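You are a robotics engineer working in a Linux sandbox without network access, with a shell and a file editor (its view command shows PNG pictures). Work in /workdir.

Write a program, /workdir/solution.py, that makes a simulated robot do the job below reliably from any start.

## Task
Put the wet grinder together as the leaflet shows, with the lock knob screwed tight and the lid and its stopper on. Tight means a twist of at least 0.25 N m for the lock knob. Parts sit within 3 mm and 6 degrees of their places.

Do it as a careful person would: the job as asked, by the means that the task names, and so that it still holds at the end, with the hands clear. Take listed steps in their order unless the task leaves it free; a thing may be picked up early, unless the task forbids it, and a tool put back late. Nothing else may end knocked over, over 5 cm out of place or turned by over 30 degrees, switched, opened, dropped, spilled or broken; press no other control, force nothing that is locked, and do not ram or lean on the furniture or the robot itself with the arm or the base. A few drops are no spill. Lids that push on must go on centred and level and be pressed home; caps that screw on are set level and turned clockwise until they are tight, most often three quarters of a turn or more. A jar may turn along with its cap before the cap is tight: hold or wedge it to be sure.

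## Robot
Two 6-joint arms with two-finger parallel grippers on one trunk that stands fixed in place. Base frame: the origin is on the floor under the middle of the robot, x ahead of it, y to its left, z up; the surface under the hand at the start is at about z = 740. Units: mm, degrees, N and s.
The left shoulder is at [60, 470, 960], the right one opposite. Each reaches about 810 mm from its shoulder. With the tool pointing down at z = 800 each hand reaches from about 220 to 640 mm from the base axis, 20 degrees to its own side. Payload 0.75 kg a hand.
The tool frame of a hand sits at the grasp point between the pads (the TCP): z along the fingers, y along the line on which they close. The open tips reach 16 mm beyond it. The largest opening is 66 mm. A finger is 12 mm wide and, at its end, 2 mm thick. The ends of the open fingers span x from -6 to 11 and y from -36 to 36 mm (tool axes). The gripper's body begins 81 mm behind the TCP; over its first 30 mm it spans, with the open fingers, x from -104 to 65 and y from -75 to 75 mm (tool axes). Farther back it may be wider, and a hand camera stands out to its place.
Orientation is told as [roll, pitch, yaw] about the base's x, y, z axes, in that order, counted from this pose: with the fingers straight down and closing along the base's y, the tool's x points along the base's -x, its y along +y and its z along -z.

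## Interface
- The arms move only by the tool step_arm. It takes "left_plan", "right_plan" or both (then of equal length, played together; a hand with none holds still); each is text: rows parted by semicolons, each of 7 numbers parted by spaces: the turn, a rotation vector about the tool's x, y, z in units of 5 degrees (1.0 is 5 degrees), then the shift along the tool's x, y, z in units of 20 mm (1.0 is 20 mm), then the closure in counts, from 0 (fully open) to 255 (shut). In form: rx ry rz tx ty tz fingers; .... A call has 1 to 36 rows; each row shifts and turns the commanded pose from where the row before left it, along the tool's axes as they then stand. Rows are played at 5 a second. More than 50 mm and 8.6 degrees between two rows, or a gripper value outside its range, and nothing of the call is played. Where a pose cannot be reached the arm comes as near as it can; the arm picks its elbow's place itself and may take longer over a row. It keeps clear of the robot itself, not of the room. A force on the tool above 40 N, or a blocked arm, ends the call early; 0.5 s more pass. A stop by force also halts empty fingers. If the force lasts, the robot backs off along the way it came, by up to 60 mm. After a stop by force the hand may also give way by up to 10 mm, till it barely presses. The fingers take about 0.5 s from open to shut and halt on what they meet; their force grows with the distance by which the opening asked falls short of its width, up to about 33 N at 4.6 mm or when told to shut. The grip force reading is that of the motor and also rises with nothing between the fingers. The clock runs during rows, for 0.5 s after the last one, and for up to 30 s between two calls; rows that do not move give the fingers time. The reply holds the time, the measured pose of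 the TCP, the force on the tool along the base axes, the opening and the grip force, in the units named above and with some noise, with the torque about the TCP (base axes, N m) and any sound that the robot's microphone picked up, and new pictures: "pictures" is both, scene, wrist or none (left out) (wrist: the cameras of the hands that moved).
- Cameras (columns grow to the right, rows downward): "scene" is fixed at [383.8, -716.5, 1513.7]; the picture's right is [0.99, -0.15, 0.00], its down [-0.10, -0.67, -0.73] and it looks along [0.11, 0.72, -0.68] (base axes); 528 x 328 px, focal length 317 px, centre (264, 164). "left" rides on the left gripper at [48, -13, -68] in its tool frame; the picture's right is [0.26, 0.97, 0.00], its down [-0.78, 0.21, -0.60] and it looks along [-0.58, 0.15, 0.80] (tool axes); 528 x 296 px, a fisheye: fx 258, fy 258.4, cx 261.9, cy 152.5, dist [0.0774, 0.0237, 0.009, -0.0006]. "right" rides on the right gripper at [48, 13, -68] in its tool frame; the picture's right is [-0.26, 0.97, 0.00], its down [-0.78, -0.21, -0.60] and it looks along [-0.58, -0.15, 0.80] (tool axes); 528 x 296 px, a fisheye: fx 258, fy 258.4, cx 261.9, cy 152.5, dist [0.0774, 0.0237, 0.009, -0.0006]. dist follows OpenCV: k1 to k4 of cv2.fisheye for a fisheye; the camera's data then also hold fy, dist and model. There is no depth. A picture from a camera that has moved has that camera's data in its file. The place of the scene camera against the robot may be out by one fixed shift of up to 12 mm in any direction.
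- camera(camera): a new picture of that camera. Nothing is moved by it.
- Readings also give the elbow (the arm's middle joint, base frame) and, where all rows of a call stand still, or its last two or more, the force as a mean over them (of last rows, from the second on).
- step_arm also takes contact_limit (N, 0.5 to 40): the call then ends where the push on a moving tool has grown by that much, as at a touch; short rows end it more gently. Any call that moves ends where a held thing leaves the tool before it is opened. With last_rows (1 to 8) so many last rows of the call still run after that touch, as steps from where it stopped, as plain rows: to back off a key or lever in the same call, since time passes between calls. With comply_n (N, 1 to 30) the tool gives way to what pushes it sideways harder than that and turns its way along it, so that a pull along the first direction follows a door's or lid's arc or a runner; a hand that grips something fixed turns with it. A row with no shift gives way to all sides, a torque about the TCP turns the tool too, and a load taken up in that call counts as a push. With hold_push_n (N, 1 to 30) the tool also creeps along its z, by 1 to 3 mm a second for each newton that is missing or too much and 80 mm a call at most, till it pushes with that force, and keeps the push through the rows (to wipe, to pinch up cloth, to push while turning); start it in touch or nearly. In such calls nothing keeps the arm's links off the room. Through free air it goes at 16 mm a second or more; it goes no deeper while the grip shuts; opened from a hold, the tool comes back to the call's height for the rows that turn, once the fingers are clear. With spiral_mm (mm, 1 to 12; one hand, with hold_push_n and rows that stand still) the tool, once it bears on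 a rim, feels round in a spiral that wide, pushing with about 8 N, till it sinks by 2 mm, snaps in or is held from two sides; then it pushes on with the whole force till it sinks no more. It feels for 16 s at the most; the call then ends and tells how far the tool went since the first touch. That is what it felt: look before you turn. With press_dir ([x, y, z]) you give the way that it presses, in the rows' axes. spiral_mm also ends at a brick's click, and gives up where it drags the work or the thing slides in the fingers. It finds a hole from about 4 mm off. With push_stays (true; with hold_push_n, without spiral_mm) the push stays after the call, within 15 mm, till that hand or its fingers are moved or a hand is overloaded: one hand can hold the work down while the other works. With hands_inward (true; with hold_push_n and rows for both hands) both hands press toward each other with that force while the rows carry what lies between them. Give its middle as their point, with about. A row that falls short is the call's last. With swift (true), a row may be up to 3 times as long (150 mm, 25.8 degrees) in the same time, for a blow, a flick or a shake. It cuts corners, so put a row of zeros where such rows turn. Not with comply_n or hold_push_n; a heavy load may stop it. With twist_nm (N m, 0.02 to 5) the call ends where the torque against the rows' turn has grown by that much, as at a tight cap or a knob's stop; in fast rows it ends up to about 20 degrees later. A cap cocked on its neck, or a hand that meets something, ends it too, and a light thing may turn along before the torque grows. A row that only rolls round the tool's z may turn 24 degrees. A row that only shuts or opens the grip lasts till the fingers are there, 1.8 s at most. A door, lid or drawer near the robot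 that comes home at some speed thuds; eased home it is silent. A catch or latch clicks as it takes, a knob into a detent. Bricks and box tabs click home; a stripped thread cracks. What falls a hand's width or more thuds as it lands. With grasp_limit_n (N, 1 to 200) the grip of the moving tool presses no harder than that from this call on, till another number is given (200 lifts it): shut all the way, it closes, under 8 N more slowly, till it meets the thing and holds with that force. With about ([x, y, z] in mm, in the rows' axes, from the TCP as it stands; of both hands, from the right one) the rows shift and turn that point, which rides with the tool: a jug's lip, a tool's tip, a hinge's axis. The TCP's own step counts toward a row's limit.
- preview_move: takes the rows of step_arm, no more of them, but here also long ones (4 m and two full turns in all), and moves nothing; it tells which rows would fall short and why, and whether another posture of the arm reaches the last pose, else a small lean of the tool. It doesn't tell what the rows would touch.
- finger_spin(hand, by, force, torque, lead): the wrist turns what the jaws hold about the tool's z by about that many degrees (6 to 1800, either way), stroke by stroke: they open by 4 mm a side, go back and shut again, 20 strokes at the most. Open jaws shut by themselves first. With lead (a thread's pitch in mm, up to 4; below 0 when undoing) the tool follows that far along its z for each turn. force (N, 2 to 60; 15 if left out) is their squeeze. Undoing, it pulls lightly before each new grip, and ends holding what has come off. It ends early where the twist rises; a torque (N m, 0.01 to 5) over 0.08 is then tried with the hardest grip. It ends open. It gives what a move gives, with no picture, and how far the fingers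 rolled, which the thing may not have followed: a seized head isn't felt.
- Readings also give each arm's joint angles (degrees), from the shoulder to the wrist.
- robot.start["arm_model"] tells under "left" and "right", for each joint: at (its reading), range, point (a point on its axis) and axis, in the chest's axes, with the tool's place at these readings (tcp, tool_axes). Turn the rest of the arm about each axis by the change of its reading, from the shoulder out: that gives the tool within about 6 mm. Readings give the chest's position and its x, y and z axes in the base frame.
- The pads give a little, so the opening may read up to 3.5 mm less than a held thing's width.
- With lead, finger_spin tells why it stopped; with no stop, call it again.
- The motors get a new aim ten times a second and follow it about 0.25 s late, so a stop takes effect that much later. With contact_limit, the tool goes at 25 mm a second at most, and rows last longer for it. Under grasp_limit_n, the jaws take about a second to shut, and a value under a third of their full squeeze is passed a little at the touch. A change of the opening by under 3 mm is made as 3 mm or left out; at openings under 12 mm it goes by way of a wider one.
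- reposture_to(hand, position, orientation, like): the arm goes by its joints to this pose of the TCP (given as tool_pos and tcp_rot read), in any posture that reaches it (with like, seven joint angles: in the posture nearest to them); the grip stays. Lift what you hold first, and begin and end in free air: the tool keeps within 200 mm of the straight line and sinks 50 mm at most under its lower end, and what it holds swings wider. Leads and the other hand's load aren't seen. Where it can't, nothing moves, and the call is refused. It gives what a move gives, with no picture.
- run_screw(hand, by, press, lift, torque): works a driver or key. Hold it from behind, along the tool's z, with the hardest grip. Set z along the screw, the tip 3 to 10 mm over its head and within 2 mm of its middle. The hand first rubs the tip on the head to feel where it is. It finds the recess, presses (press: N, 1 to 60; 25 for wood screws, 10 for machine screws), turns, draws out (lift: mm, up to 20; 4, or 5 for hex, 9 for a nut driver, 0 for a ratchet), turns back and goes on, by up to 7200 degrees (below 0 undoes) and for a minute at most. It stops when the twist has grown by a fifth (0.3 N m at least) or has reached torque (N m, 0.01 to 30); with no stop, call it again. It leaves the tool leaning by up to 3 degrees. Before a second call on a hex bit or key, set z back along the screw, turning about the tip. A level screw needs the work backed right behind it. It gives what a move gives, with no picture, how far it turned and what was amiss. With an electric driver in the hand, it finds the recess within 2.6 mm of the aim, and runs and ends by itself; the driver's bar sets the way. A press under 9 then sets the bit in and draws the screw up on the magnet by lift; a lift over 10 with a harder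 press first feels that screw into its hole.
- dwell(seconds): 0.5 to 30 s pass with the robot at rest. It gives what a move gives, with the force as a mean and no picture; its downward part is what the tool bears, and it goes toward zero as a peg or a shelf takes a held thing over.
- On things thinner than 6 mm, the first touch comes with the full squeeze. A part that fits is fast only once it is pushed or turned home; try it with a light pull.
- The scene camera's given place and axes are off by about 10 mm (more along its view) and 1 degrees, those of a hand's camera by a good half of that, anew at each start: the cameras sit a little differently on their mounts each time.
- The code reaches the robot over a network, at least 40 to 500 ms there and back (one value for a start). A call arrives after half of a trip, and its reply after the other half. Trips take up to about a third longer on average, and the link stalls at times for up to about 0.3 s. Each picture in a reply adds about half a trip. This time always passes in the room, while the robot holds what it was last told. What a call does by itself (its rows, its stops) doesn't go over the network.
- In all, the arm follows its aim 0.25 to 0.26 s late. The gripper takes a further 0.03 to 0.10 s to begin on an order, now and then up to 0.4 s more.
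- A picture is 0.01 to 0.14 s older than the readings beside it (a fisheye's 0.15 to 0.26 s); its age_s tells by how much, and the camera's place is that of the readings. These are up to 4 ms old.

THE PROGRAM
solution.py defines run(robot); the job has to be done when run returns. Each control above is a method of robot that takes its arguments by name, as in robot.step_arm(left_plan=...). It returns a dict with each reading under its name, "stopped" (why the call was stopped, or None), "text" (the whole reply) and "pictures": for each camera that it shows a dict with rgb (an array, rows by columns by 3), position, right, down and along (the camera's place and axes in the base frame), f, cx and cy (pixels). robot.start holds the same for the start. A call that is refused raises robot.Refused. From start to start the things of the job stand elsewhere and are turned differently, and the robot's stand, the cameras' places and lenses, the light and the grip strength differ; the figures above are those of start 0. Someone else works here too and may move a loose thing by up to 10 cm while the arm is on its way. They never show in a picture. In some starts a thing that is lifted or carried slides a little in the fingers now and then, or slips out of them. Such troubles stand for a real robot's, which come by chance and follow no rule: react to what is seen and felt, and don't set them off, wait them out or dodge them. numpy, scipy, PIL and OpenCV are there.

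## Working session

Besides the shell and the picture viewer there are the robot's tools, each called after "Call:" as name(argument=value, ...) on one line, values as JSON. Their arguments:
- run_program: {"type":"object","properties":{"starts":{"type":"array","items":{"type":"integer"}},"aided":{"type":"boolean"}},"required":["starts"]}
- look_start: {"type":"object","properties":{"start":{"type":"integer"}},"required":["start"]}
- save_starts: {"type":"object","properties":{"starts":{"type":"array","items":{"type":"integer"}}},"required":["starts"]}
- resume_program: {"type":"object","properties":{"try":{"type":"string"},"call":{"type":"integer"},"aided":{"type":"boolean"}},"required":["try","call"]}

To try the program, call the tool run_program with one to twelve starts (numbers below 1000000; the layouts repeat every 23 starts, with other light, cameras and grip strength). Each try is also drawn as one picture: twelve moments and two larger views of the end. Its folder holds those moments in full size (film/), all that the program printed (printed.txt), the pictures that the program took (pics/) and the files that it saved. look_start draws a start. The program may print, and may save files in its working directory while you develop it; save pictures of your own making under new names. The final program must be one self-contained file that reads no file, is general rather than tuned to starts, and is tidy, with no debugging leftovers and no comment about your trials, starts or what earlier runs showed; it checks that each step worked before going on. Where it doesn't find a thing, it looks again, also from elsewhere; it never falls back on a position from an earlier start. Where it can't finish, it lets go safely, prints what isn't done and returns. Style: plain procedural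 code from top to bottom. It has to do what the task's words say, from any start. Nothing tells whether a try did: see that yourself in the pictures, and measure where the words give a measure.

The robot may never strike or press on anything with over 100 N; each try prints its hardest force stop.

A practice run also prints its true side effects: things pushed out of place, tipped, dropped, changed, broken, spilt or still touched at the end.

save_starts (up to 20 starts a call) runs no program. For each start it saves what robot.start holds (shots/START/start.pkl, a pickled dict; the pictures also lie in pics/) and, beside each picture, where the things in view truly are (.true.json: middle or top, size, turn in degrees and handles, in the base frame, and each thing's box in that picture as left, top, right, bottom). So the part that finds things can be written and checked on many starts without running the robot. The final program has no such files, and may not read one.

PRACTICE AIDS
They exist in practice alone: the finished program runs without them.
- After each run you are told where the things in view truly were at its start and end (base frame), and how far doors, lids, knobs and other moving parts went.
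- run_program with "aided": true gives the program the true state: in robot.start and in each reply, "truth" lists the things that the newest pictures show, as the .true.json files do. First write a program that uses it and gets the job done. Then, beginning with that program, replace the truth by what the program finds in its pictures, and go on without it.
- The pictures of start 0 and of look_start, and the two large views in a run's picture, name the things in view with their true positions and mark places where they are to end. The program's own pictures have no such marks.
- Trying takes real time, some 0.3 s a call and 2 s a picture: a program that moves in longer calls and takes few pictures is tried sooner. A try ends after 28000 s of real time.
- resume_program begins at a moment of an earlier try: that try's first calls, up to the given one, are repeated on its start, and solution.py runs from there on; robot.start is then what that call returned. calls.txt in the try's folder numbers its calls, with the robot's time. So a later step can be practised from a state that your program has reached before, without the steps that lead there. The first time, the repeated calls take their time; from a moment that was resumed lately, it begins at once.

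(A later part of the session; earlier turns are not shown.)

```bash
cd /workdir && cat src/20_motion.py src/dev.py src/55_travel.py; cat /tmp/ed.py; cat dv.py; cat final.sh; cat /tmp/fresh.py /tmp/resume.py
```

```text
# ---------------------------------------------------------------- motion

OPEN, SHUT = 0, 255
FULL_OPENING = 66.0
SAG = np.array([(0, 0.19, 0.11, 0, 0.07, 0), (0, 0.15, 0.156, 0.6, 0.35, 0)])
FRICTION = np.array([(0.28, 0, 0.1, 0.12, 0.12, 0.25), (0, 0.085, 0.055, 0, 0, 0)])
COMPLIANCE = np.array([0.05, 0.014, 0.017, 0.05, 0.035, 0.3])
ARM_WEIGHT, LIFTING_LIMIT = 14.0, 200.0
JERK = np.array([0.11, 0.06, 0.06, 0.11, 0.09, 0.1])
JOINT_SETS = [np.flatnonzero([n >> j & 1 for j in range(6)]) for n in range(1, 64)]


def read_pose(reply, hand):
    turn = Rotation.from_euler("xyz", reply[hand + "_tcp_rot"], degrees=True).as_matrix()
    return frame(reply[hand + "_tool_pos"], turn @ np.diag([-1.0, 1.0, -1.0]))


def picture_pose(picture):
    u, _, v = np.linalg.svd(np.array([picture["right"], picture["down"], picture["along"]], float).T)
    return frame(picture["position"], u @ v)


def take_readings(reply):
    for hand, arm in state.arms.items():
        arm.q = inverse(hand, read_pose(reply, hand), reply[hand + "_joint angles"][5] < 0)
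        arm.opening = reply[hand + "_opening"]
        arm.force = np.array(reply[hand + "_ft_force"], float)
        arm.torque = np.array(reply[hand + "_wrist_torque"], float)
    return reply


def begin(robot):
    state.robot, state.shapes = robot, make_shapes()
    state.arms, state.poses, state.held, state.lost, state.grips, state.mounted = {}, {}, {}, {}, {}, {}
    state.tried, state.lined_up, state.redone, state.relayed, state.fallen, state.origins = [], [], [], set(), set(), {}
    state.random = np.random.default_rng(1)
    for hand in HANDS:
        mount = inv(read_pose(robot.start, hand)) @ picture_pose(robot.start["pictures"][hand])
        mount[:3, 3] = 48, 13 * SENSE[hand], -68
        state.arms[hand] = SimpleNamespace(errors=np.zeros(18), stand=np.eye(4), jaws=np.eye(4), mount=mount,
                                           grip=OPEN, tint=np.zeros(2), load=0.0, up=-UP, bias=np.zeros((2, 6)))
    take_readings(robot.start)
    for hand in HANDS:
        anchor(hand)


def anchor(hand):
    """Makes the arm's aim known again by sending it to where it is."""
    arm = state.arms[hand]
    arm.aim, arm.anchored = arm.q + band(hand, arm.q).mean(0), True
    pose = forward(hand, arm.aim)
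    turn = Rotation.from_matrix(pose[:3, :3] @ np.diag([-1.0, 1.0, -1.0])).as_euler("xyz", degrees=True)
    try:
        take_readings(state.robot.reposture_to(hand=hand, position=pose[:3, 3].tolist(), orientation=turn.tolist()))
    except state.robot.Refused:
        arm.aim, arm.anchored = arm.q.copy(), False


def steady(hand):
    """Anchors the arm, except under a load that it would sink with."""
    if not state.arms[hand].anchored or state.arms[hand].load < 10:
        anchor(hand)


def row_text(steps, grips):
    return "; ".join(" ".join("%.5f" % v for v in np.r_[s[3:] / 5, s[:3] / 20]) + " %d" % g
                     for s, g in zip(steps, grips))


def play(paths, **options):
    """Sends the arms' aims along equally long lists of joint angles, one row each."""
    count = len(next(iter(paths.values())))
    for first in range(0, count, 36):
        plans = {}
        for hand, path in paths.items():
            arm = state.arms[hand]
            poses = [forward(hand, q) for q in [arm.aim] + list(path[first:first + 36])]
            steps = [untwist(inv(a) @ b) for a, b in zip(poses, poses[1:])]
            plans[hand + "_plan"] = row_text(steps, [arm.grip] * len(steps))
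            arm.aim = np.array(path[first:first + 36][-1])
        reply = take_readings(state.robot.step_arm(**plans, **options))
        if reply["stopped"]:
            for hand in paths:
                state.arms[hand].aim, state.arms[hand].anchored = state.arms[hand].q.copy(), False
            break
    check_holds()
    return reply


def check_holds():
    """Fingers that have shut altogether have lost what they held."""
    for hand, (name, grasp) in state.held.items():
        if state.arms[hand].opening < 1.5:
            state.lost[name] = (tool_pose(hand) @ state.held.pop(hand)[1])[:3, 3]
            state.fallen.add(name)
            set_load(hand, 0.0)
            raise Trouble("the %s slipped out of the %s hand" % (name, hand))


def timed(hand, corners, pace=1.0):
    """Rows along a chain of joint angles, eased in and out, within the limits for one row."""
    dense = [corners[0]]
    for a, b in zip(corners, corners[1:]):
        dense += list(np.linspace(a, b, int(np.abs(b - a).max() / 4) + 2)[1:])
    dense = np.array(dense)
    poses = [forward(hand, q) for q in dense]
    steps = np.array([untwist(inv(a) @ b) for a, b in zip(poses, poses[1:])])
    cost = np.max([norm(steps[:, :3]) / 40, norm(steps[:, 3:]) / 7.5, np.abs(np.diff(dense, axis=0)).max(1) / 8], 0)
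    along = np.r_[0, np.cumsum(cost / pace + 1e-6)]
    count = int(np.ceil(along[-1] + 1.2 * min(1.0, along[-1] / 2)))
    speed = np.minimum(1.0, 0.4 * np.minimum(np.arange(count) + 1, count - np.arange(count)) + 0.1)
    marks = np.cumsum(speed) / speed.sum() * along[-1]
    return list(np.array([np.interp(marks, along, column) for column in dense.T]).T)


def band(hand, q):
    """A joint sticks while its aim leads it by something between these two bounds, set by weight and friction."""
    arm = state.arms[hand]
    lever, droop = jacobian(hand, q, (0, 0, -150))[2], arm.load * COMPLIANCE * jacobian(hand, q, (0, 0, 15))[2]
    friction = FRICTION[0] + FRICTION[1] * np.abs(lever) + 0.33 * np.abs(droop)
    return SAG[0] + SAG[1] * lever + droop + np.outer((-1, 1), friction) + arm.bias


def set_load(hand, weight):
    state.arms[hand].load, state.arms[hand].bias = weight, np.zeros((2, 6))


def follow(hand, path, **options):
    """Takes the arm along joint angles, aiming ahead of them by what weight and friction hold back."""
    arm = state.arms[hand]
    lead, aims = arm.aim - arm.q, []
    for before, q in zip([arm.q] + list(path), path):
        bounds = band(hand, q)
        lead = np.clip(np.clip(lead, *bounds) + 5 * (q - before), *bounds)
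        aims.append(q + lead)
    return play({hand: timed_again(hand, aims)}, **options)


def relax(hand):
    """Eases the aims to where the arm bears its load and presses on nothing."""
    arm = state.arms[hand]
    play({hand: timed_again(hand, np.linspace(arm.aim, arm.q + band(hand, arm.q).mean(0), 4)[1:])})


def timed_again(hand, aims):
    """Splits any row that has become too long."""
    rows, last = [], state.arms[hand].aim
    for q in aims:
        step = untwist(inv(forward(hand, last)) @ forward(hand, q))
        count = int(max(norm(step[:3]) / 47, norm(step[3:]) / 8.3)) + 1
        rows += list(np.linspace(last, q, count + 1)[1:])
        last = q
    return rows


def straight(hand, start, goal):
    """Joint angles along the tool's straight way between two poses."""
    step = untwist(inv(start) @ goal)
    count = int(max(norm(step[:3]) / 12, norm(step[3:]) / 5)) + 2
    return [joints_for(hand, blend(start, goal, share)) for share in np.linspace(0, 1, count)]


def glide(hand, goal, pace=0.5, **options):
    return follow(hand, timed(hand, straight(hand, tool_pose(hand), goal), pace), **options)


def jacobian(hand, q, point):
    """Shift of a point that rides with the tool, and the tool's turn, per degree of each joint."""
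    pose = true_tool(hand, q)
    moved = [true_tool(hand, q + step) for step in np.eye(6) * 0.01]
    return 100 * np.array([np.r_[apply(m, point) - apply(pose, point), untwist(m @ inv(pose))[3:]] for m in moved]).T


def offset(hand, goal, point):
    """The shift of a point that rides with the tool, and the turn, that are left to a goal."""
    pose = tool_pose(hand)
    return np.r_[apply(goal, point) - apply(pose, point), untwist(goal @ inv(pose))[3:]]


def can_lift(hand, q):
    """Whether the shoulder is strong enough to raise the load at this reach."""
    return -(ARM_WEIGHT + state.arms[hand].load) * jacobian(hand, q, (0, 0, 0))[2, 1] < LIFTING_LIMIT


def joint_step(slopes, miss, lifting):
    """The joint changes that best make up a miss, given that every joint that is moved jerks and may fall short."""
    sizes, best = norm(slopes.T), (np.inf, np.zeros(6))
    for joints in JOINT_SETS:
        change, part, doubt = np.zeros(6), slopes[:, joints], 0.1 * sizes
        change[joints] = np.linalg.solve(part.T @ part + np.diag(doubt[joints] ** 2), part.T @ miss)
        cost = np.sum((slopes @ change - miss) ** 2) + np.sum((doubt * change) ** 2) + np.sum((JERK * sizes)[joints] ** 2)
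        if cost < best[0] and (lifting or change[1] >= 0):
            best = cost, change
    return best[1]


def step_toward(hand, goal, point, tolerance):
    """One short step toward a goal; a joint that did not follow last time is pushed a little harder."""
    arm, scale = state.arms[hand], np.r_[tolerance, 0.8, 0.8, 0.8]
    before, levers, (low, high) = arm.q, jacobian(hand, arm.q, point), band(hand, arm.q)
    most = 0.3 + 4 * COMPLIANCE * norm(levers[:3].T)
    lead = np.clip(arm.aim - arm.q, low - most, high + most)
    lifting = can_lift(hand, arm.q)
    change = joint_step(levers / scale[:, None], offset(hand, goal, point) / scale, lifting)
    lead = np.where(change > 0, np.maximum(lead + 0.7 * change, high + change - 0.05), lead)
    lead = np.where(change < 0, np.minimum(lead + 0.7 * change, low + change + 0.05), lead)
    if change[0] == 0:
        lead[0] = 0
    if change[1] == 0 and not lifting:
        lead[1] = (low[1] + high[1]) / 2
    if play({hand: timed_again(hand, [arm.q + lead])})["stopped"]:
        relax(hand)
        raise Trouble("the %s arm met something" % hand)
    followed = np.array([change < 0, change > 0]) * ((arm.q - before) * np.sign(change) > np.maximum(0.15, 0.7 * np.abs(change)))
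    arm.bias = np.clip(arm.bias + 0.35 * followed * (arm.aim - arm.q - band(hand, arm.q)), -0.5, 0.5)


def settle(hand, goal, point=(0, 0, 0), tolerance=(0.6, 0.6, 1.5), tries=8):
    """Brings a point of the tool to its place."""
    for _ in range(tries):
        miss = offset(hand, goal, point) / np.r_[tolerance, 2.2, 2.2, 1.5]
        if max(norm(miss[:2]), np.abs(miss).max()) < 1:
            break
        step_toward(hand, goal, point, tolerance)


def push_of(hand):
    """How hard a sinking tool presses down, beyond its load and the joints' friction."""
    arm = state.arms[hand]
    return arm.force[2] + 0.9 * arm.load - 3.0


def descend(hand, goal, point=(0, 0, 0), step=4.0, push=3.5, tolerance=0.6, up=UP):
    """Lowers the tool straight to a goal in short steps; returns how far above it something holds it up, else 0."""
    height, stalls = -offset(hand, goal, point)[:3] @ up, 0
    while height > 0.4 * step:
        step_toward(hand, frame(up * max(height - step, 0)) @ goal, point, (tolerance, tolerance, 0.5 + 0.2 * step))
        before, height = height, -offset(hand, goal, point)[:3] @ up
        stalls = stalls + 1 if before - height < 0.3 * min(step, before) else 0
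        if stalls and push_of(hand) > push or stalls > 5:
            return height
    return 0.0


def hold_still(hand, rows=1, **options):
    return play({hand: [state.arms[hand].aim] * rows}, **options)


def set_grip(hand, closure, **options):
    state.arms[hand].grip = int(closure)
    return hold_still(hand, 3, **options)


def open_to(hand, opening):
    """Opens the fingers with the arm at ease; that may shift the arm's aim."""
    relax(hand)
    set_grip(hand, closure_for(opening))
    anchor(hand)


def press(hand, force):
    """Pushes straight down with about this force, by aiming each joint ahead by its share of it."""
    arm = state.arms[hand]
    for share in (0.4, 0.7, 1, 1, 1):
        levers = -jacobian(hand, arm.q, (0, 0, 0))[2]
        low, high = band(hand, arm.q)
        lead = (low + high) / 2 + (high - low) / 2 * np.clip(levers, -1, 1) + share * force * COMPLIANCE * levers
        if play({hand: timed_again(hand, np.linspace(arm.aim, arm.q + lead, 3)[1:])})["stopped"]:
            return anchor(hand)
    relax(hand)


def closure_for(opening):
    return int(np.clip(round(255 * (1 - opening / FULL_OPENING)), OPEN, SHUT))


import pickle, time, os, sys, base64, zlib, traceback
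np.set_printoptions(precision=2, suppress=True, linewidth=200)
T0=time.time()
import builtins
def print(*a,**k):
    t=' '.join(map(str,a))
    with open('trace.txt','a') as f: f.write(t+'\n')
    if t.startswith(('Trouble','Not done','DONE','The hands')) or 'stopped:' in t: builtins.print('%s %s'%(getattr(getattr(state,'robot',0),'n',''),t[:110]))
def dlog(name, **kw):
    with open('log.pkl','ab') as f: pickle.dump((name, kw), f)
def snapshot():
    return {k:v for k,v in vars(state).items() if k not in ('robot','shapes','grips')}
def pp(T): return np.r_[T[:3,3],heading(T[:2,0]),angle(T[:3,2],UP)].round(1)
class Spy:
    def __init__(s, robot): s.r=robot; s.start=robot.start; s.Refused=robot.Refused; s.n=0; s.last=robot.start; dlog('start',reply=robot.start)
    def __getattr__(s, k):
        f=getattr(s.r,k)
        def g(**kw):
            r=f(**kw); s.n+=1; s.last=r
            dlog(k, n=s.n, args=kw, reply=dict(r), aims={h:a.aim.copy() for h,a in state.arms.items() if hasattr(a,'aim')}, state=snapshot() if r.get('pictures') else None)
            if r.get('stopped'): print('   [%d] stopped: %s'%(s.n,r['stopped']))
            for l in r['text'].split('\n'):
                if 'sound' in l or 'fell short' in l or 'heard' in l: print('   [%d]'%s.n,l[:200])
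            return r
        return g
def checkpoint(tag):
    dlog('checkpoint',tag=tag,n=state.robot.n,state=snapshot(),reply={}); print('== %s: call %d t %.0f cpu %.0f wall %.0f'%(tag,state.robot.n,state.robot.last.get('t',0),time.process_time(),time.time()-T0),flush=True)
def restore(robot):
    robot=Spy(robot); state.robot,state.shapes,state.grips=robot,make_shapes(),{}
    n,s=pickle.loads(zlib.decompress(base64.b64decode(RESUME))); state.redone=[]; state.lined_up=[]; state.fallen=set(); vars(state).update(s); robot.n=n; take_readings(robot.start); return robot
def traced(name,fmt):
    f=globals()[name]
    def g(*a,**k):
        r=f(*a,**k); t=fmt(r,*a,**k)
        if t: print('   [%d] %s %s'%(state.robot.n,name,t),flush=True)
        return r
    globals()[name]=g
def tracing():
    traced('search',lambda r,n,v:len(v)!=26 and '%s %s %.2f'%(n,pp(r[0]),r[1]))
    traced('fit',lambda r,n,p,v,s,c=None,**k: sys._getframe(2).f_code.co_name not in ('search','refine','<genexpr>','<listcomp>','find_jaws') and '%s in %s by %s: %.2f d %s'%(n,sys._getframe(2).f_code.co_name,''.join(x.hand[0] for x in v),r[1],np.r_[apply(r[0],shape_of(n).middle)-apply(p,shape_of(n).middle),untwist(r[0]@inv(p))[3:]].round(1)))
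    traced('close_on',lambda r,h,n,g:'%s %s opening %.1f'%(h,n,state.arms[h].opening))
    traced('plan_drag',lambda r:'%s from %s'%(r,pp(state.poses['base'])))
    traced('draw_base',lambda r,s:'%s'%pp(state.poses['base']))
    traced('misplacement',lambda r,*a:'%s'%r)
    traced('descend',lambda r,h,g,*a,**k: sys._getframe(2).f_code.co_name=='lower_into_place' and 'short %.1f push %.1f'%(r,push_of(LEFT)))
    traced('tighten',lambda r:'%s torque %.2f'%(r,state.arms[LEFT].torque[2]))
    traced('roll_wrist',lambda r,to,*a,**k:to<0 and '%s q6 %.0f push %.1f torque %.2f'%(r,state.arms[LEFT].q[5],push_of(LEFT),state.arms[LEFT].torque[2]))
    traced('fetch',lambda r,n:checkpoint(n+(' held' if LEFT in state.held else ' fetch %d'%state.robot.n)))
    traced('line_up',lambda r,n,g:checkpoint(n+' lined up'))
    f=recover
    def g(): checkpoint('trouble %d'%state.robot.n); f()
    globals()['recover']=g
def work():
    to_do = [name for name in SEATS if name not in state.mounted]
    try:
        if "base" not in state.poses:
            views, doubtful = persist(take_stock)
            for name in doubtful: persist(find, name, views)
            checkpoint("stock")
        if not state.mounted and not state.held:
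            persist(bring_base_near); checkpoint("base")
        while to_do:
            persist(mount, to_do[0]); checkpoint(to_do.pop(0) + " on")
        persist(clear_hands)
        print("DONE")
    except Trouble:
        print("Not done: %s." % ", ".join(to_do))
        try: persist(give_up)
        except Trouble: print("The hands could not be cleared.")
# ---------------------------------------------------------------- travelling and looking

MARGIN = 25.0
LEVERS = np.array([10.0, 11.0, 8.0, 4.0, 4.0, 2.0])


def room(hand, q, things):
    """How far the arm is from the things, the trunk and the bounds of its work space."""
    moving = carried(hand, q)
    x, y, z = np.array([apply(moving[1][1], (0, 0, depth)) for depth in (0, -HAND_LENGTH)]).T
    return min(gap(moving, things), x.min() - NEAREST + MARGIN, 780 - np.abs(y).max(), 1500 - z.max())


def righted(hand, q, allowed):
    """Joint angles changed so that a heavy part, which would swing in the fingers, leans no more than allowed."""
    if not state.arms[hand].load:
        return q
    tool = true_tool(hand, q)
    axis = tool[:3, :3] @ state.arms[hand].up
    return joints_for(hand, nudge(tool, tool[:3, 3], np.r_[0, 0, 0, unit(np.cross(axis, UP)) * max(0, angle(axis, UP) - allowed)]))


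def way_between(hand, a, b):
    """Joint angles along the straight way from a to b."""
    allowed = max(angle(true_tool(hand, q)[:3, :3] @ state.arms[hand].up, UP) for q in (a, b)) + 2
    return np.array([righted(hand, q, allowed) for q in np.linspace(a, b, int(norm((b - a) * LEVERS) / 20) + 2)])


def passable(hand, a, b, things, ends, widening):
    """Whether the way between two sets of joint angles keeps its margin, which may shrink toward tight ends."""
    way = way_between(hand, a, b)
    if slack(way).min() < min(0, slack(a), slack(b)) - 0.1 or np.abs(np.diff(way, axis=0)).max() > 15:
        return False
    if not all(can_lift(hand, q) for q in way[np.maximum.accumulate(way[:, 1]) - way[:, 1] > 1.5] if state.arms[hand].load):
        return False
    for k in np.argsort(np.arange(len(way)) * 0.618 % 1)[::-1]:
        needed = min([MARGIN] + [free - 1.5 + widening * norm((way[k] - end) * LEVERS) for end, free in ends])
        if room(hand, way[k], things) < needed:
            return False
    return True


def route(hand, goal, widening, count):
    """Corners of a free way to these joint angles, or None; count places are tried as corners."""
    start, things = state.arms[hand].q, obstacles(hand)
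    ends = [(start, max(room(hand, start, things), -3)), (goal, room(hand, goal, things))]
    if ends[1][1] < 1:
        return None
    if passable(hand, start, goal, things, ends, widening):
        return [start, goal]
    nodes = []
    for q in (start, goal):
        tool = true_tool(hand, q)
        nodes += [joints_for(hand, pose) for z in (30, 70, 130, 200) for pose in (raised(tool, z), tool @ shift(z=-z))]
        nodes += [q - (0, up, out, 0, 0, 0) for up, out in ((8, 0), (20, 0), (35, 0), (20, -15), (40, -30))]
    for share, width in state.random.uniform((-0.2, 0.2), (1.2, 1.3), (count, 2)):
        nodes.append(start + np.clip(share, 0, 1) * (goal - start) + width * state.random.normal((0, -18, 5, 0, 0, 0), (15, 14, 18, 12, 20, 15)))
    nodes = [righted(hand, q, 1) for q in nodes]
    nodes = [start, goal] + [q for q in nodes if slack(q) > 1 and room(hand, q, things) > min(MARGIN, ends[0][1], ends[1][1])]
    lengths, checked = norm((np.array(nodes)[:, None] - nodes) * LEVERS), set()
    lengths += 40 + count * (lengths / 400) ** 2
    while len(checked) < 1.5 * count:
        before = dijkstra(lengths, indices=1, return_predecessors=True)[1]
        if before[0] < 0:
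            break
        chain = [0]
        while chain[-1] != 1:
            chain.append(before[chain[-1]])
        for a, b in zip(chain, chain[1:]):
            if (a, b) not in checked:
                checked.add((a, b))
                if not passable(hand, nodes[a], nodes[b], things, ends, widening):
                    lengths[a, b] = lengths[b, a] = np.inf
                    break
        else:
            return [nodes[k] for k in chain]
    return None


def travel(hand, *poses):
    """Takes the tool to the first of the poses to which there is a free way."""
    arm, goals = state.arms[hand], [joints_for(hand, pose) for pose in poses]
    steady(hand)
    for (widening, count), goal in product(((0.08, 90), (0.01, 90), (0.01, 400)), goals):
        corners = slack(goal) >= 0 and route(hand, goal, widening, count)
        if corners:
            way = np.concatenate([way_between(hand, a, b) for a, b in zip(corners, corners[1:])])
            if follow(hand, timed(hand, way, 0.6 if arm.load else 1))["stopped"] or np.abs(arm.q - goal).max() > 6:
                relax(hand)
                state.tried.append(true_tool(hand, goal))
                raise Trouble("the %s arm was stopped on its way" % hand)
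            return
    state.tried += poses
    raise Trouble("no free way for the %s arm" % hand)


def park(hand):
    place = (300, -SENSE[hand] * 400, 1080)
    if norm(tool_pose(hand)[:3, 3] - place) > 20:
        travel(hand, pointing(place, bearing(hand, place), 5))


def pictures(*hands):
    """New pictures from the cameras of these hands, at rest."""
    reply = play({hand: [state.arms[hand].aim] * 2 for hand in hands}, pictures="wrist")
    return [make_view(hand, reply["pictures"][hand]) for hand in hands]


def viewpoints(hand, points, direction, away, things):
    """The best tool poses from which the camera sees the points, from about so far away and about along a direction."""
    middle, eye, sight = np.mean(points, 0), lens(hand)[:3, 3], unit((-0.42, -0.12 * SENSE[hand], 0.9))
    turns = np.array([pointing(middle, bearing(hand, middle) + azimuth, lean, spin) for azimuth in range(-90, 91, 15)
                      for lean in range(0, 106, 15) for spin in range(-150, 151, 30)])
    scales = np.array([1.0, 1.25, 1.6, 2.1])
    tools = np.concatenate([turns @ frame(-eye - away * scale * sight) for scale in scales])
    costs = 0.5 * strain(hand, tools) + np.repeat(3 * (scales - 1), len(turns))
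    costs += (angle(tools[:, :3, :3] @ sight, direction) / 20) ** 2 + norm((joints_for(hand, tools) - state.arms[hand].q) * LEVERS) / 1500
    found = []
    for k in np.argsort(costs)[:1500]:
        if np.isinf(costs[k]) or len(found) > 40 or (len(found) > 3 and costs[k] > min(found)[0]):
            break
        if room(hand, joints_for(hand, tools[k]), things) > MARGIN:
            found.append((costs[k] + 12 * (1 - unhidden(things, points, apply(tools[k], eye)).mean()), k))
    return [tools[k] for _, k in sorted(found)[:4]]


def line_of_sight(azimuth, dip):
    return (rz(azimuth) @ ry(dip))[:3, 0]


def look(hand, points, direction, away):
    travel(hand, *viewpoints(hand, points, direction, away, obstacles(hand)))
    return pictures(hand)[0]


def sub(f,a,b):
    f='/workdir/src/'+f; s=open(f).read(); assert s.count(a)==1,(f,s.count(a),a); open(f,'w').write(s.replace(a,b))
def redef(f,name,new):
    import re
    f='/workdir/src/'+f; s=open(f).read(); m=re.search(r'^def %s\(.*?(?=^\S|\Z)'%name,s,re.S|re.M) 
    i=s.index('\ndef %s('%name)+1; m=re.search(r'\n\n\n(?=\S)|\n*\Z',s[i:]); open(f,'w').write(s[:i]+new.strip('\n')+s[i+m.start():])
"offline helpers: replay logs with the source modules"
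import glob, pickle, sys, time, os
_src=''.join(open(f).read() for f in sorted(glob.glob('/workdir/src/[0-9]*.py')))
open('/workdir/tmp/_all.py','w').write(_src)
exec(compile(_src,'/workdir/tmp/_all.py','exec'))
from tools import grid
np.set_printoptions(precision=2, suppress=True, linewidth=200)
OLD=[False]
def load(run):
    OLD[0]=run[:3]<'027'
    d=glob.glob(f'/workdir/runs/{run}') or glob.glob(f'/workdir/runs/{run}*'); f=open(d[0]+'/log.pkl','rb'); L=[]
    while True:
        try: L.append(pickle.load(f))
        except Exception: return L
def restart(L):
    r=L[0][1]['reply']
    if len(r.get('pictures') or {})<3: o=OLD[0]; r=load('013_start0')[0][1]['reply']; OLD[0]=o
    begin(SimpleNamespace(start=r,reposture_to=lambda **k:r,Refused=KeyError))
    if OLD[0]:
        for h in HANDS: state.arms[h].mount=inv(read_pose(r,h))@picture_pose(r['pictures'][h])
_mv=make_view
def make_view(h,p):
    A=state.arms[h]; q=A.q
    if OLD[0]: A.q=inverse(h,picture_pose(p)@inv(A.mount),q[4]<0)
    v=_mv(h,p); A.q=q; return v
def bgr(rgb): return np.ascontiguousarray(rgb[:,:,::-1])
def survey_views(L):
    restart(L); V=[]
    for n,k in L[1:]:
        r=k['reply']
        if 'left_tool_pos' in r: take_readings(r)
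        for h,p in (r.get('pictures') or {}).items():
            if h!='scene': V.append(make_view(h,p))
    return V
def sviews(s):
    V=survey_views(load('010_start%d'%s)); E=pickle.load(open(f'/workdir/tmp/cal_{s}.pkl','rb'))
    for h in HANDS: state.arms[h].errors=E[h]; state.arms[h].stand=mounting(h,E[h])
    balance_colours(V)
    for v in V: v.pose=true_camera(v.hand,v.q)
    return V
def oldviews(run='006'):
    from tools import log
    sviews(0); V=[]
    for n,r in log(run):
        take_readings(r)
        for h,p in r['pictures'].items(): V.append(make_view(h,p))
    return V
def rect(v,o,u,w,hw,hh,k=2,gridmm=20,gamma=1):
    a,b=np.meshgrid(np.arange(-hw*k,hw*k+1)/k,-np.arange(-hh*k,hh*k+1)/k)
    X=np.array(o)+a[...,None]*np.array(u)+b[...,None]*np.array(w); uv=project(v,X).astype(np.float32)
    im=cv2.remap(bgr(v.rgb),uv,None,cv2.INTER_CUBIC)
    if gamma!=1: im=(255*(im/255.)**gamma).astype(np.uint8)
    ov=im.copy()
    for x in range(-(hw//gridmm)*gridmm,hw+1,gridmm):
        cv2.line(ov,((x+hw)*k,0),((x+hw)*k,2*hh*k),(255,255,0),1); cv2.putText(im,str(x),((x+hw)*k+2,2*hh*k-3),0,.35,(0,255,255),1)
    for y in range(-(hh//gridmm)*gridmm,hh+1,gridmm):
        cv2.line(ov,(0,(hh-y)*k),(2*hw*k,(hh-y)*k),(255,255,0),1); cv2.putText(im,str(y),(2,(hh-y)*k-2),0,.35,(0,255,255),1)
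    return cv2.addWeighted(im,.7,ov,.3,0)
import json
def truth(s):
    T={}
    for c in('scene','left','right'):
        for t in json.load(open(f'/workdir/shots/{s}/pics/000_{c}.true.json'))['things']: T.setdefault(t['name'],{})[tuple(t['centre'])]=t
    return {k:list(v.values()) for k,v in T.items()}
def draw(v,items,k=2,crop=None,hide=True,mode='dots'):
    "items: list of (name,pose)"
    im=cv2.resize(bgr(v.rgb),None,fx=k,fy=k,interpolation=cv2.INTER_CUBIC); P=[]
    for name,pose in items:
        e=visible_edges(shape_of(name),pose,v,surroundings(v,[name]) if hide else [])
        for p,o in zip(e.pixels,e.outline):
            c=((p+.5)*k-.5); cv2.circle(im,tuple((c*16).round().astype(int)),14,(255,0,255) if o else (0,255,0),-1,cv2.LINE_AA,4)
        P.append(e.pixels)
    if crop:
        P=np.concatenate(P); c=(P.min(0)+P.max(0))/2 if len(P) else project(v,items[0][1][:3,3])
        w,h=(crop,crop) if np.isscalar(crop) else crop
        M=np.float32([[1,0,-(c[0]*k-w/2)//1],[0,1,-(c[1]*k-h/2)//1]]); im=cv2.warpAffine(im,M,(w,h))
    return im
def near_views(V,p,n=6,border=20):
    c=[(norm(v.pose[:3,3]-p),i) for i,v in enumerate(V) if in_picture(v,project(v,p),border) and not finger_mask(v,3)[tuple(project(v,p)[::-1].astype(int))]]
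    return [V[i] for _,i in sorted(c)[:n]]
def pp(T): return np.r_[T[:3,3],heading(T[:2,0]),angle(T[:3,2],UP)]
STARTS=(0,1,2,3,4,5,6,8,14,15,21,23)
def climb(f,x,steps,iters=3):
    x=np.array(x,float); steps=np.array(steps,float)*np.ones(len(x)); best=f(x); print('start',best)
    for it in range(iters):
        for i in range(len(x)):
            for sg in (1,-1):
                ok=False
                while True:
                    y=x.copy(); y[i]+=sg*steps[i]; v=f(y)
                    if v>best+1e-4: best,x,ok=v,y,True
                    else: break
                if ok: break
        steps*=.5; print(it,round(best,4),x,flush=True)
    return x
def session(run,upto=None):
    "views of a run with the state at its first checkpoint (or last picture)"
    L=load(run); restart(L); V=[]; last=None
    for n,k in L[1:]:
        if k.get('state'): last=k['state']
        if n=='checkpoint' and (upto is None or k['tag']==upto): break
    if last:
        import copy
        for h in HANDS:
            for f in('errors','stand','jaws','tint','mount'): setattr(state.arms[h],f,getattr(last['arms'][h],f))
    for n,k in L[1:]:
        r=k['reply']
        if 'left_tool_pos' in r: take_readings(r)
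        for h,p in (r.get('pictures') or {}).items():
            if h!='scene':
                state.held=k['state']['held']; v=make_view(h,p); v.n=k['n']; v.poses=k['state']['poses']; V.append(v)
    state.held={}; state.poses=dict(last['poses']); state.table_edge=last.get('table_edge')
    return L,V
def sheet(ims,cols,name='tmp/a.png',scale=1):
    h=max(i.shape[0] for i in ims); w=max(i.shape[1] for i in ims)
    ims=[np.pad(i,((0,h-i.shape[0]),(0,w-i.shape[1]),(0,0))) for i in ims]; ims+=[np.zeros_like(ims[0])]*(-len(ims)%cols)
    cv2.imwrite(name,cv2.resize(np.vstack([np.hstack(ims[i:i+cols]) for i in range(0,len(ims),cols)]),None,fx=scale,fy=scale,interpolation=cv2.INTER_AREA))
def label(im,t): cv2.putText(im,str(t),(4,16),0,.5,(0,0,0),3); cv2.putText(im,str(t),(4,16),0,.5,(255,255,255),1); return im
def at(run,tag):
    "restore the state of a checkpoint offline"
    L=load(run); restart(L)
    for n,k in L:
        if n=='checkpoint' and k['tag']==tag: vars(state).update(k['state'])
    return L
cat /workdir/src/[0-9]*.py > /workdir/solution.py
def run(robot):
    begin(Spy(robot)); tracing(); work()
def run(robot):
    restore(robot); tracing(); work()
```

```bash
cd /workdir && ls runs | tail -15; grep -v "^ *$" runs/044_start319/printed.txt | tail -40; grep -n "trouble\|Trouble" runs/044_start319/trace.txt | head -30
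```

```text
043_start308
043_start309
043_start310
044_start206
044_start311
044_start312
044_start313
044_start314
044_start315
044_start316
044_start317
044_start318
044_start319
044_start320
044_start321
227 Trouble: the drum stays 11 mm too high.
231    [231] stopped: stopped in row 5 (left hand): the held thing left the tool; the commanded pose is now the me
231 Trouble: the drum slipped out of the left hand.
303 Trouble: the drum was not found.
424 Trouble: the drum was not found.
424 Not done: drum, holder, roller 1, roller 2, wiper 1, wiper 2, plate, ring, knob, lid, stopper.
45:Trouble: the drum stays 11 mm too high.
46:== trouble 227: call 227 t 338 cpu 52 wall 815
48:Trouble: the drum slipped out of the left hand.
49:== trouble 231: call 231 t 344 cpu 52 wall 829
57:Trouble: the drum was not found.
58:== trouble 303: call 303 t 520 cpu 95 wall 1111
66:Trouble: the drum was not found.
68:== trouble 424: call 424 t 814 cpu 137 wall 1488
```

```bash
cd /workdir && sed -n 20,60p runs/044_start319/trace.txt | cut -c1-200; cat src/45_finding.py | sed -n 1,178p
```

```text
== base: call 107 t 213 cpu 48 wall 532
   [107] plan_drag [-4.54  3.92 -0.  ] from [438.  143.3 739.6 100.1   0.1]
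   [113] fit drum in confirm by l: 0.55 d [ 0.8 -0.   0.   0.3  0.4 -0. ]
   [115] fit drum in confirm by l: 0.50 d [-1.2  1.  -0.6 -0.4 -0.5 -0. ]
   [123] close_on left drum opening 25.8
   [125] fit drum in fitted by l: 0.50 d [ 0.3 -0.1  0.8 -0.  -0.1 -0. ]
== drum held: call 125 t 240 cpu 49 wall 572
   [140] fit drum in fitted by l: 0.27 d [ 3.8  0.1  2.9  0.1  5.4 -0. ]
   [140] fit drum in fitted by rrl: 0.23 d [-0.2  0.   0.7 -1.3 -0.1  0.6]
   [140] fit drum in fitted by rrl: 0.34 d [ 8.2  1.4  8.4 -1.9  1.2  0.5]
   [140] fit drum in misplacement by r: 0.40 d [ 0.6 -0.3  0.2 -0.  -0.  -0. ]
   [140] fit post in misplacement by r: 0.59 d [-0.2  0.2  1.3 -0.  -0.  -0. ]
   [140] fit drum in misplacement by r: 0.36 d [ 3.   0.8 -1.4 -0.  -0.  -0. ]
   [140] fit post in misplacement by r: 0.45 d [0.2 0.  0.5 0.  0.  0. ]
   [140] fit drum in misplacement by l: 0.33 d [-2.   0.7 -0.1  0.   0.   0. ]
   [140] fit post in misplacement by l: 0.00 d [0. 0. 0. 0. 0. 0.]
   [140] misplacement [ 1.04 -0.53 -1.27]
== drum lined up: call 140 t 265 cpu 51 wall 629
   [140] descend short 0.0 push -3.1
   [156] descend short 0.0 push 1.5
   [165] descend short 0.0 push 2.7
   [177] descend short 6.2 push 4.9
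   [193] descend short 0.0 push 1.2
   [198] descend short 77.1 push 6.4
   [227] descend short 15.8 push 14.6
Trouble: the drum stays 11 mm too high.
== trouble 227: call 227 t 338 cpu 52 wall 815
   [231] stopped: stopped in row 5 (left hand): the held thing left the tool; the commanded pose is now the measured one
Trouble: the drum slipped out of the left hand.
== trouble 231: call 231 t 344 cpu 52 wall 829
   [239] plan_drag [-4.54  3.92 -0.  ] from [438.  143.3 739.6 100.1   0.1]
   [251] search drum [513.  208.1 747.3   0.    1.2] 0.19
   [261] search drum [ 336.  -186.1  748.     0.1    5. ] 0.20
   [273] search drum [ 413.7 -239.5  750.4   -0.     2.2] 0.21
   [283] search drum [ 414.1 -335.8  746.4    0.     0.5] 0.18
   [293] search drum [ 416.6 -167.7  749.3   -0.     2.7] 0.19
   [303] search drum [ 686.4 -125.1  748.     0.     0.9] 0.21
Trouble: the drum was not found.
== trouble 303: call 303 t 520 cpu 95 wall 1111
   [307] plan_drag [-4.54  3.92 -0.  ] from [438.  143.3 739.6 100.1   0.1]
   [319] search drum [509.4  49.7 740.    0.    0. ] 0.19
# ---------------------------------------------------------------- finding things

STEP = 4.0
GRID = np.stack(np.meshgrid(np.arange(120, 900, STEP), np.arange(-620, 760, STEP), indexing="ij"), -1)
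SIGNS = {  # colour, height at which it is sought, turns to try, how far off a guess may be, share of a clear find
    "board": ("mat", 6, range(-30, 31, 5), 6, 0.1), "mat": ("mat", 6, range(-15, 16, 3), 8, 0.1),
    "leaflet": ("cream", 12, range(-20, 21, 4), 12, 0.35), "base": ("red", 126, range(0, 90, 15), 10, 0.37),
    "drum": ("stone", 23, [0], 10, 0.45), "lid": ("red", 87, [0], 5, 0.33),
    "roller": ("stone", 40, range(0, 360, 30), 6, 0.37), "wiper": ("teal", 55, range(0, 360, 10), 6, 0.42),
    "holder": ("cream", 45, range(0, 90, 22), 6, 0.42), "plate": ("cream", 10, [0], 4, 0.48),
    "stopper": ("red", 19, [0], 4, 0.45), "knob": ("black", 19, range(0, 60, 20), 4, 0.45),
    "ring": ("orange", 11, [0], 4, 0.45),
}
LYING = {  # how parts may lie that have fallen over
    "roller": [ry(-90), ry(54)], "holder": [ry(90), ry(90) @ rz(45)], "ring": [ry(90)], "stopper": [ry(134)],
    "knob": [ry(44) @ rz(30), rx(180)], "plate": [rx(180)],
    "wiper": [rx(side * tilt) for tilt in (88, 65, 42) for side in (1, -1)],
}
LOOK_ALIKE = {  # turns that hardly change a part's looks
    "roller": [rz(180)], "wiper": [shift(78) @ rz(180)], "holder": [rz(90), shift(z=62) @ rx(180), shift(z=62) @ rx(180) @ rz(90)],
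    "knob": [shift(z=24) @ rx(180)], "plate": [shift(z=16) @ rx(180)],
}


def toppled(pose):
    return angle(pose[:3, 2], UP) > 25


def support(points):
    """Height of the table or of the mat under each point."""
    height = np.full(len(points), TABLE)
    for name in ("board", "mat"):
        if name in state.poses:
            local = apply(inv(state.poses[name]), points)[:, :2]
            height[(np.abs(local) < shape_of(name).points[:, :2].max(0)).all(1)] = MAT
    return height


def set_down(name, pose):
    """The pose shifted up or down till the part rests on the table or a mat."""
    skin = apply(pose, shape_of(name).skin)
    return shift(z=(support(skin) - skin[:, 2]).max()) @ pose


def votes(colour, height, views):
    """For each spot of the grid at this height: the share of the pictures that show the colour rather than the table."""
    points = np.dstack([GRID, np.full(GRID.shape[:2], TABLE + height)]).astype(np.float32)
    yes, seen = np.zeros(GRID.shape[:2], np.float32), np.zeros(GRID.shape[:2], np.float32)
    for view in views:
        smooth, pixels = cv2.GaussianBlur(view.rgb, (0, 0), 0.8), project(view, points)
        suits = likeness(colour, view.hand, smooth)
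        if colour == "stone":
            grain = np.abs(np.log((view.rgb[..., 1] + 20.0) / (cv2.GaussianBlur(view.rgb[..., 1], (0, 0), 2) + 20.0)))
            suits = suits * between(cv2.medianBlur(grain.astype(np.float32), 5), 0.035, 9, 0.03)
        against = sum(likeness(other, view.hand, smooth) for other in ("wood", "mat") if other != colour)
        against *= 0.1 if colour == "deep orange" else 0.5
        weight = sample(view.clear, pixels) * np.minimum(1, 300 / norm(points - view.pose[:3, 3])) ** 2
        yes += weight * sample((suits - against).astype(np.float32), pixels)
        seen += weight
    return yes / (seen + 0.3)


def guesses(name, views, lying, count, again):
    """Likely poses: where the colour's votes match the part's cross-section."""
    colour, height, turns = SIGNS[kind_of(name)][:3]
    shape = shape_of(name)
    lying = shift(z=-apply(lying, shape.skin)[:, 2].min()) @ lying
    top = apply(lying, shape.skin)[:, 2].max()
    if toppled(lying):
        height, turns = 4 + top / 2, range(0, 360, 20)
    elif again and name == "ring":
        colour, height = "deep orange", 7  # in bright light only its side stands out from the wood
    tally = votes(colour, height, views)
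    others = standing((name, "board", "racks", "mat"))
    spots = np.c_[GRID.reshape(-1, 2), np.full(GRID.size // 2, TABLE + height)]
    tally[(distance(others, spots).reshape(tally.shape) < 2) & (tally > 0)] = 0
    tally[GRID[..., 0] < state.table_edge] = -0.3
    if colour == "mat":
        tally[(GRID[..., 1] > 100) != (name == "mat")] = -0.3
    elif "leaflet" in state.poses:
        tally[apply(inv(state.poses["leaflet"]), spots)[:, 0].reshape(tally.shape) > -10] *= 0.3
    half = int((shape.radius + norm(shape.middle[:2]) + 20) / STEP)
    offsets = (np.stack(np.mgrid[-half:half + 1, -half:half + 1], -1) * STEP).reshape(-1, 2)
    scores = []
    for turn in turns:
        away = np.min([local_distance(shape, apply(inv(rz(turn) @ lying), np.c_[offsets, np.full(len(offsets), z)]))
                       for z in (height - 8, height - 4, height)], 0).reshape(2 * half + 1, -1)
        platter = (norm(offsets).reshape(away.shape) < 78) & (name == "base")
        inside, halo = (away < 2) & ~platter, (away > 8) & (away < 20) | platter
        scores.append(cv2.filter2D(tally, -1, inside / inside.sum() - 0.8 * halo / halo.sum(), borderType=cv2.BORDER_REPLICATE))
    scores, places = np.array(scores), []
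    while len(places) < count and scores.max() > 0.08:
        gap = norm(GRID - GRID.reshape(-1, 2)[scores.max(0).argmax()])
        nearby = np.where(gap < 1.6 * norm(shape.middle[:2]) + 12, scores, -1)
        places.append([])
        while len(places[-1]) < 4 and nearby.max() > 0.5 * scores.max():
            k, i, j = np.unravel_index(nearby.argmax(), nearby.shape)
            places[-1].append(shift(*GRID[i, j], TABLE) @ rz(turns[k]) @ lying)
            nearby[np.abs(wrap(np.array(turns) - turns[k])) < 18] = -1
        scores[:, gap < 0.8 * shape.radius] = 0
    return places


def best_views(name, pose, views, count):
    """The nearest pictures that show a good part of a thing."""
    points = apply(pose, shape_of(name).skin[::9])
    worth = [sample(view.clear, project(view, points)).mean() / (norm(points - view.pose[:3, 3]).mean() + 50) for view in views]
    return [views[k] for k in np.argsort(worth)[::-1][:count] if worth[k] > 0]


def restings(name, pose):
    """The ways a part may rest at a place: level, or leaning on a mat's edge."""
    if name in ("board", "mat", "leaflet", "base"):
        return [pose]
    skin = apply(pose, shape_of(name).skin)
    raised = support(skin) > TABLE
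    if raised.all() or not raised.any() or kind_of(name) in ("drum", "lid", "wiper"):
        return [set_down(name, pose)]
    uphill = rz(heading(skin[raised].mean(0) - skin[~raised].mean(0)))
    steepest = min(45, 1000 / shape_of(name).radius)
    return [set_down(name, nudge(pose, skin.mean(0), np.r_[0, 0, 0, -tilt * uphill[:3, 1]])) for tilt in np.linspace(0, steepest, 4)]


def looseness(name, pose, reach):
    """How far a fit may go from a guess at a resting part."""
    radius = shape_of(name).radius
    if toppled(pose):
        return (reach, reach, 0.7 * reach) + (min(2 * reach, 600 / radius),) * 3
    edge = np.ptp(support(apply(pose, shape_of(name).skin))) > 0 and name not in ("board", "mat", "base")
    edge = edge or angle(pose[:3, 2], UP) > 5
    tilt = min(1.5 * reach, 300 / radius) if edge else 0.4
    spin = 0 if len(SIGNS[kind_of(name)][2]) == 1 else min(2 * reach, 500 / radius)
    return reach, reach, 2 if edge else 0.7, tilt, tilt, spin


def best_of(name, results):
    """The fit that found most edges. One that lays the part over counts for less unless the part has fallen,
    and for little if it sinks the part into the table."""
    def weighed(pose, share):
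        skin = apply(pose, shape_of(name).skin)
        sunk = skin[:, 2].min() < support(skin).min() - 4.5
        return pose, share * (1 if angle(pose[:3, 2], UP) < 42 else 0.4 if sunk else 1 if name in state.fallen else 0.75)

    return max((weighed(*result) for result in results), key=lambda result: result[1])


def search(name, views):
    """The pose of a thing on the table that suits the pictures best, with the share of its edges found."""
    reach, clear = SIGNS[kind_of(name)][3:]
    best = (np.eye(4), 0.0)
    for widening, lying in product((1, 2), [np.eye(4)] + LYING.get(kind_of(name), [])):
        for place in guesses(name, views, lying, 2 if toppled(lying) else 3, widening > 1) if best[1] < clear else []:
            if best[1] < clear:
                near = best_views(name, place[0], views, 5)
                pose, share = best_of(name, [fit(name, pose, near, looseness(name, pose, widening * reach), rounds=2)
                                             for guess in place for pose in restings(name, guess)])
                if share > 0.6 * best[1]:
                    best = max(best, refine(name, pose, best_views(name, pose, views, 9), reach / 2), key=lambda result: result[1])
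    return best


def refine(name, pose, views, reach):
    """Fits a resting part again, also turned in the ways that look nearly the same."""
    pose, share = best_of(name, [fit(name, pose, views, looseness(name, pose, reach))])
    if name == "holder" and share < SIGNS[name][4]:
        pose = best_of(name, [fit(name, pose @ rz(turn), views[:5], looseness(name, pose, 5)) for turn in (0, 22, 45, 68)])[0]
    if kind_of(name) not in LOOK_ALIKE:
        return pose, share
    twins = [pose] + [pose @ turn for turn in LOOK_ALIKE[kind_of(name)] if name in state.lost or not toppled(turn)]
    return best_of(name, [fit(name, twin, views, looseness(name, pose, 1.5), rounds=2) for twin in twins])


def table_edge(views):
    """How far ahead the table begins: where the wood's share rises most."""
    wood = np.mean(votes("wood", 0, views)[:50] > 0.2, 1)
    return GRID[np.argmax(wood[4:] - wood[:-4]) + 2, 0, 0]
```

```bash
cd /workdir && for f in runs/0[3-4]*/trace.txt; do grep -B3 "slipped" $f | grep -v "stopped in row" | cut -c1-110 | tail -3 | sed "s|^|$(basename $(dirname $f)) |"; done | cut -c1-140 | tail -90
```

```text
042_start200    [249] fit holder in confirm by l: 0.51 d [-0.   0.  -0.2 -0.  -0.  -0.2]
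042_start200    [255] close_on left holder opening 27.4
042_start200 Trouble: the holder slipped out of the left hand.
042_start208    [1030] fit lid in confirm by l: 0.76 d [-0.   0.2  0.4 -0.  -0.1  0. ]
042_start208    [1037] close_on left lid opening 46.6
042_start208 Trouble: the lid slipped out of the left hand.
044_start206    [218] fit drum in confirm by l: 0.59 d [-0.   0.3 -0.3  0.  -0.1 -0. ]
044_start206    [224] close_on left drum opening 25.7
044_start206 Trouble: the drum slipped out of the left hand.
044_start319 Trouble: the drum stays 11 mm too high.
044_start319 == trouble 227: call 227 t 338 cpu 52 wall 815
044_start319 Trouble: the drum slipped out of the left hand.
044_start321    [357] fit holder in confirm by l: 0.49 d [ 0.1  0.3  0.4 -0.1  0.  -0.1]
044_start321    [362] close_on left holder opening 27.2
044_start321 Trouble: the holder slipped out of the left hand.
```

```bash
cd /workdir && for f in runs/0[2-4]*/printed.txt; do grep -H "slipped" $f | cut -c1-120; done | sed 's|/printed.txt||'; ls runs/039* | head
```

```text
runs/026_start3:Trouble: the holder slipped out of the left hand.
runs/027_start28:Trouble: the roller 2 slipped out of the right hand.
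runs/030_start36:Trouble: the roller 1 slipped out of the right hand.
runs/030_start36:Trouble: the roller 1 slipped out of the right hand.
runs/030_start38:Trouble: the drum slipped out of the left hand.
runs/031_start37:Trouble: the drum slipped out of the left hand.
runs/031_start40:Trouble: the roller 2 slipped out of the right hand.
runs/031_start40:Trouble: the knob slipped out of the right hand.
runs/031_start42:Trouble: the drum slipped out of the left hand.
runs/035_start96:Trouble: the holder slipped out of the right hand.
runs/035_start97:Trouble: the holder slipped out of the right hand.
runs/042_start200:256 Trouble: the holder slipped out of the left hand.
runs/042_start208:1038 Trouble: the lid slipped out of the left hand.
runs/044_start206:225 Trouble: the drum slipped out of the left hand.
runs/044_start319:231 Trouble: the drum slipped out of the left hand.
runs/044_start321:363 Trouble: the holder slipped out of the left hand.
runs/039_start101:
calls.txt
film
film.png
log.pkl
pics
printed.txt
solution.py

runs/039_start102:
```

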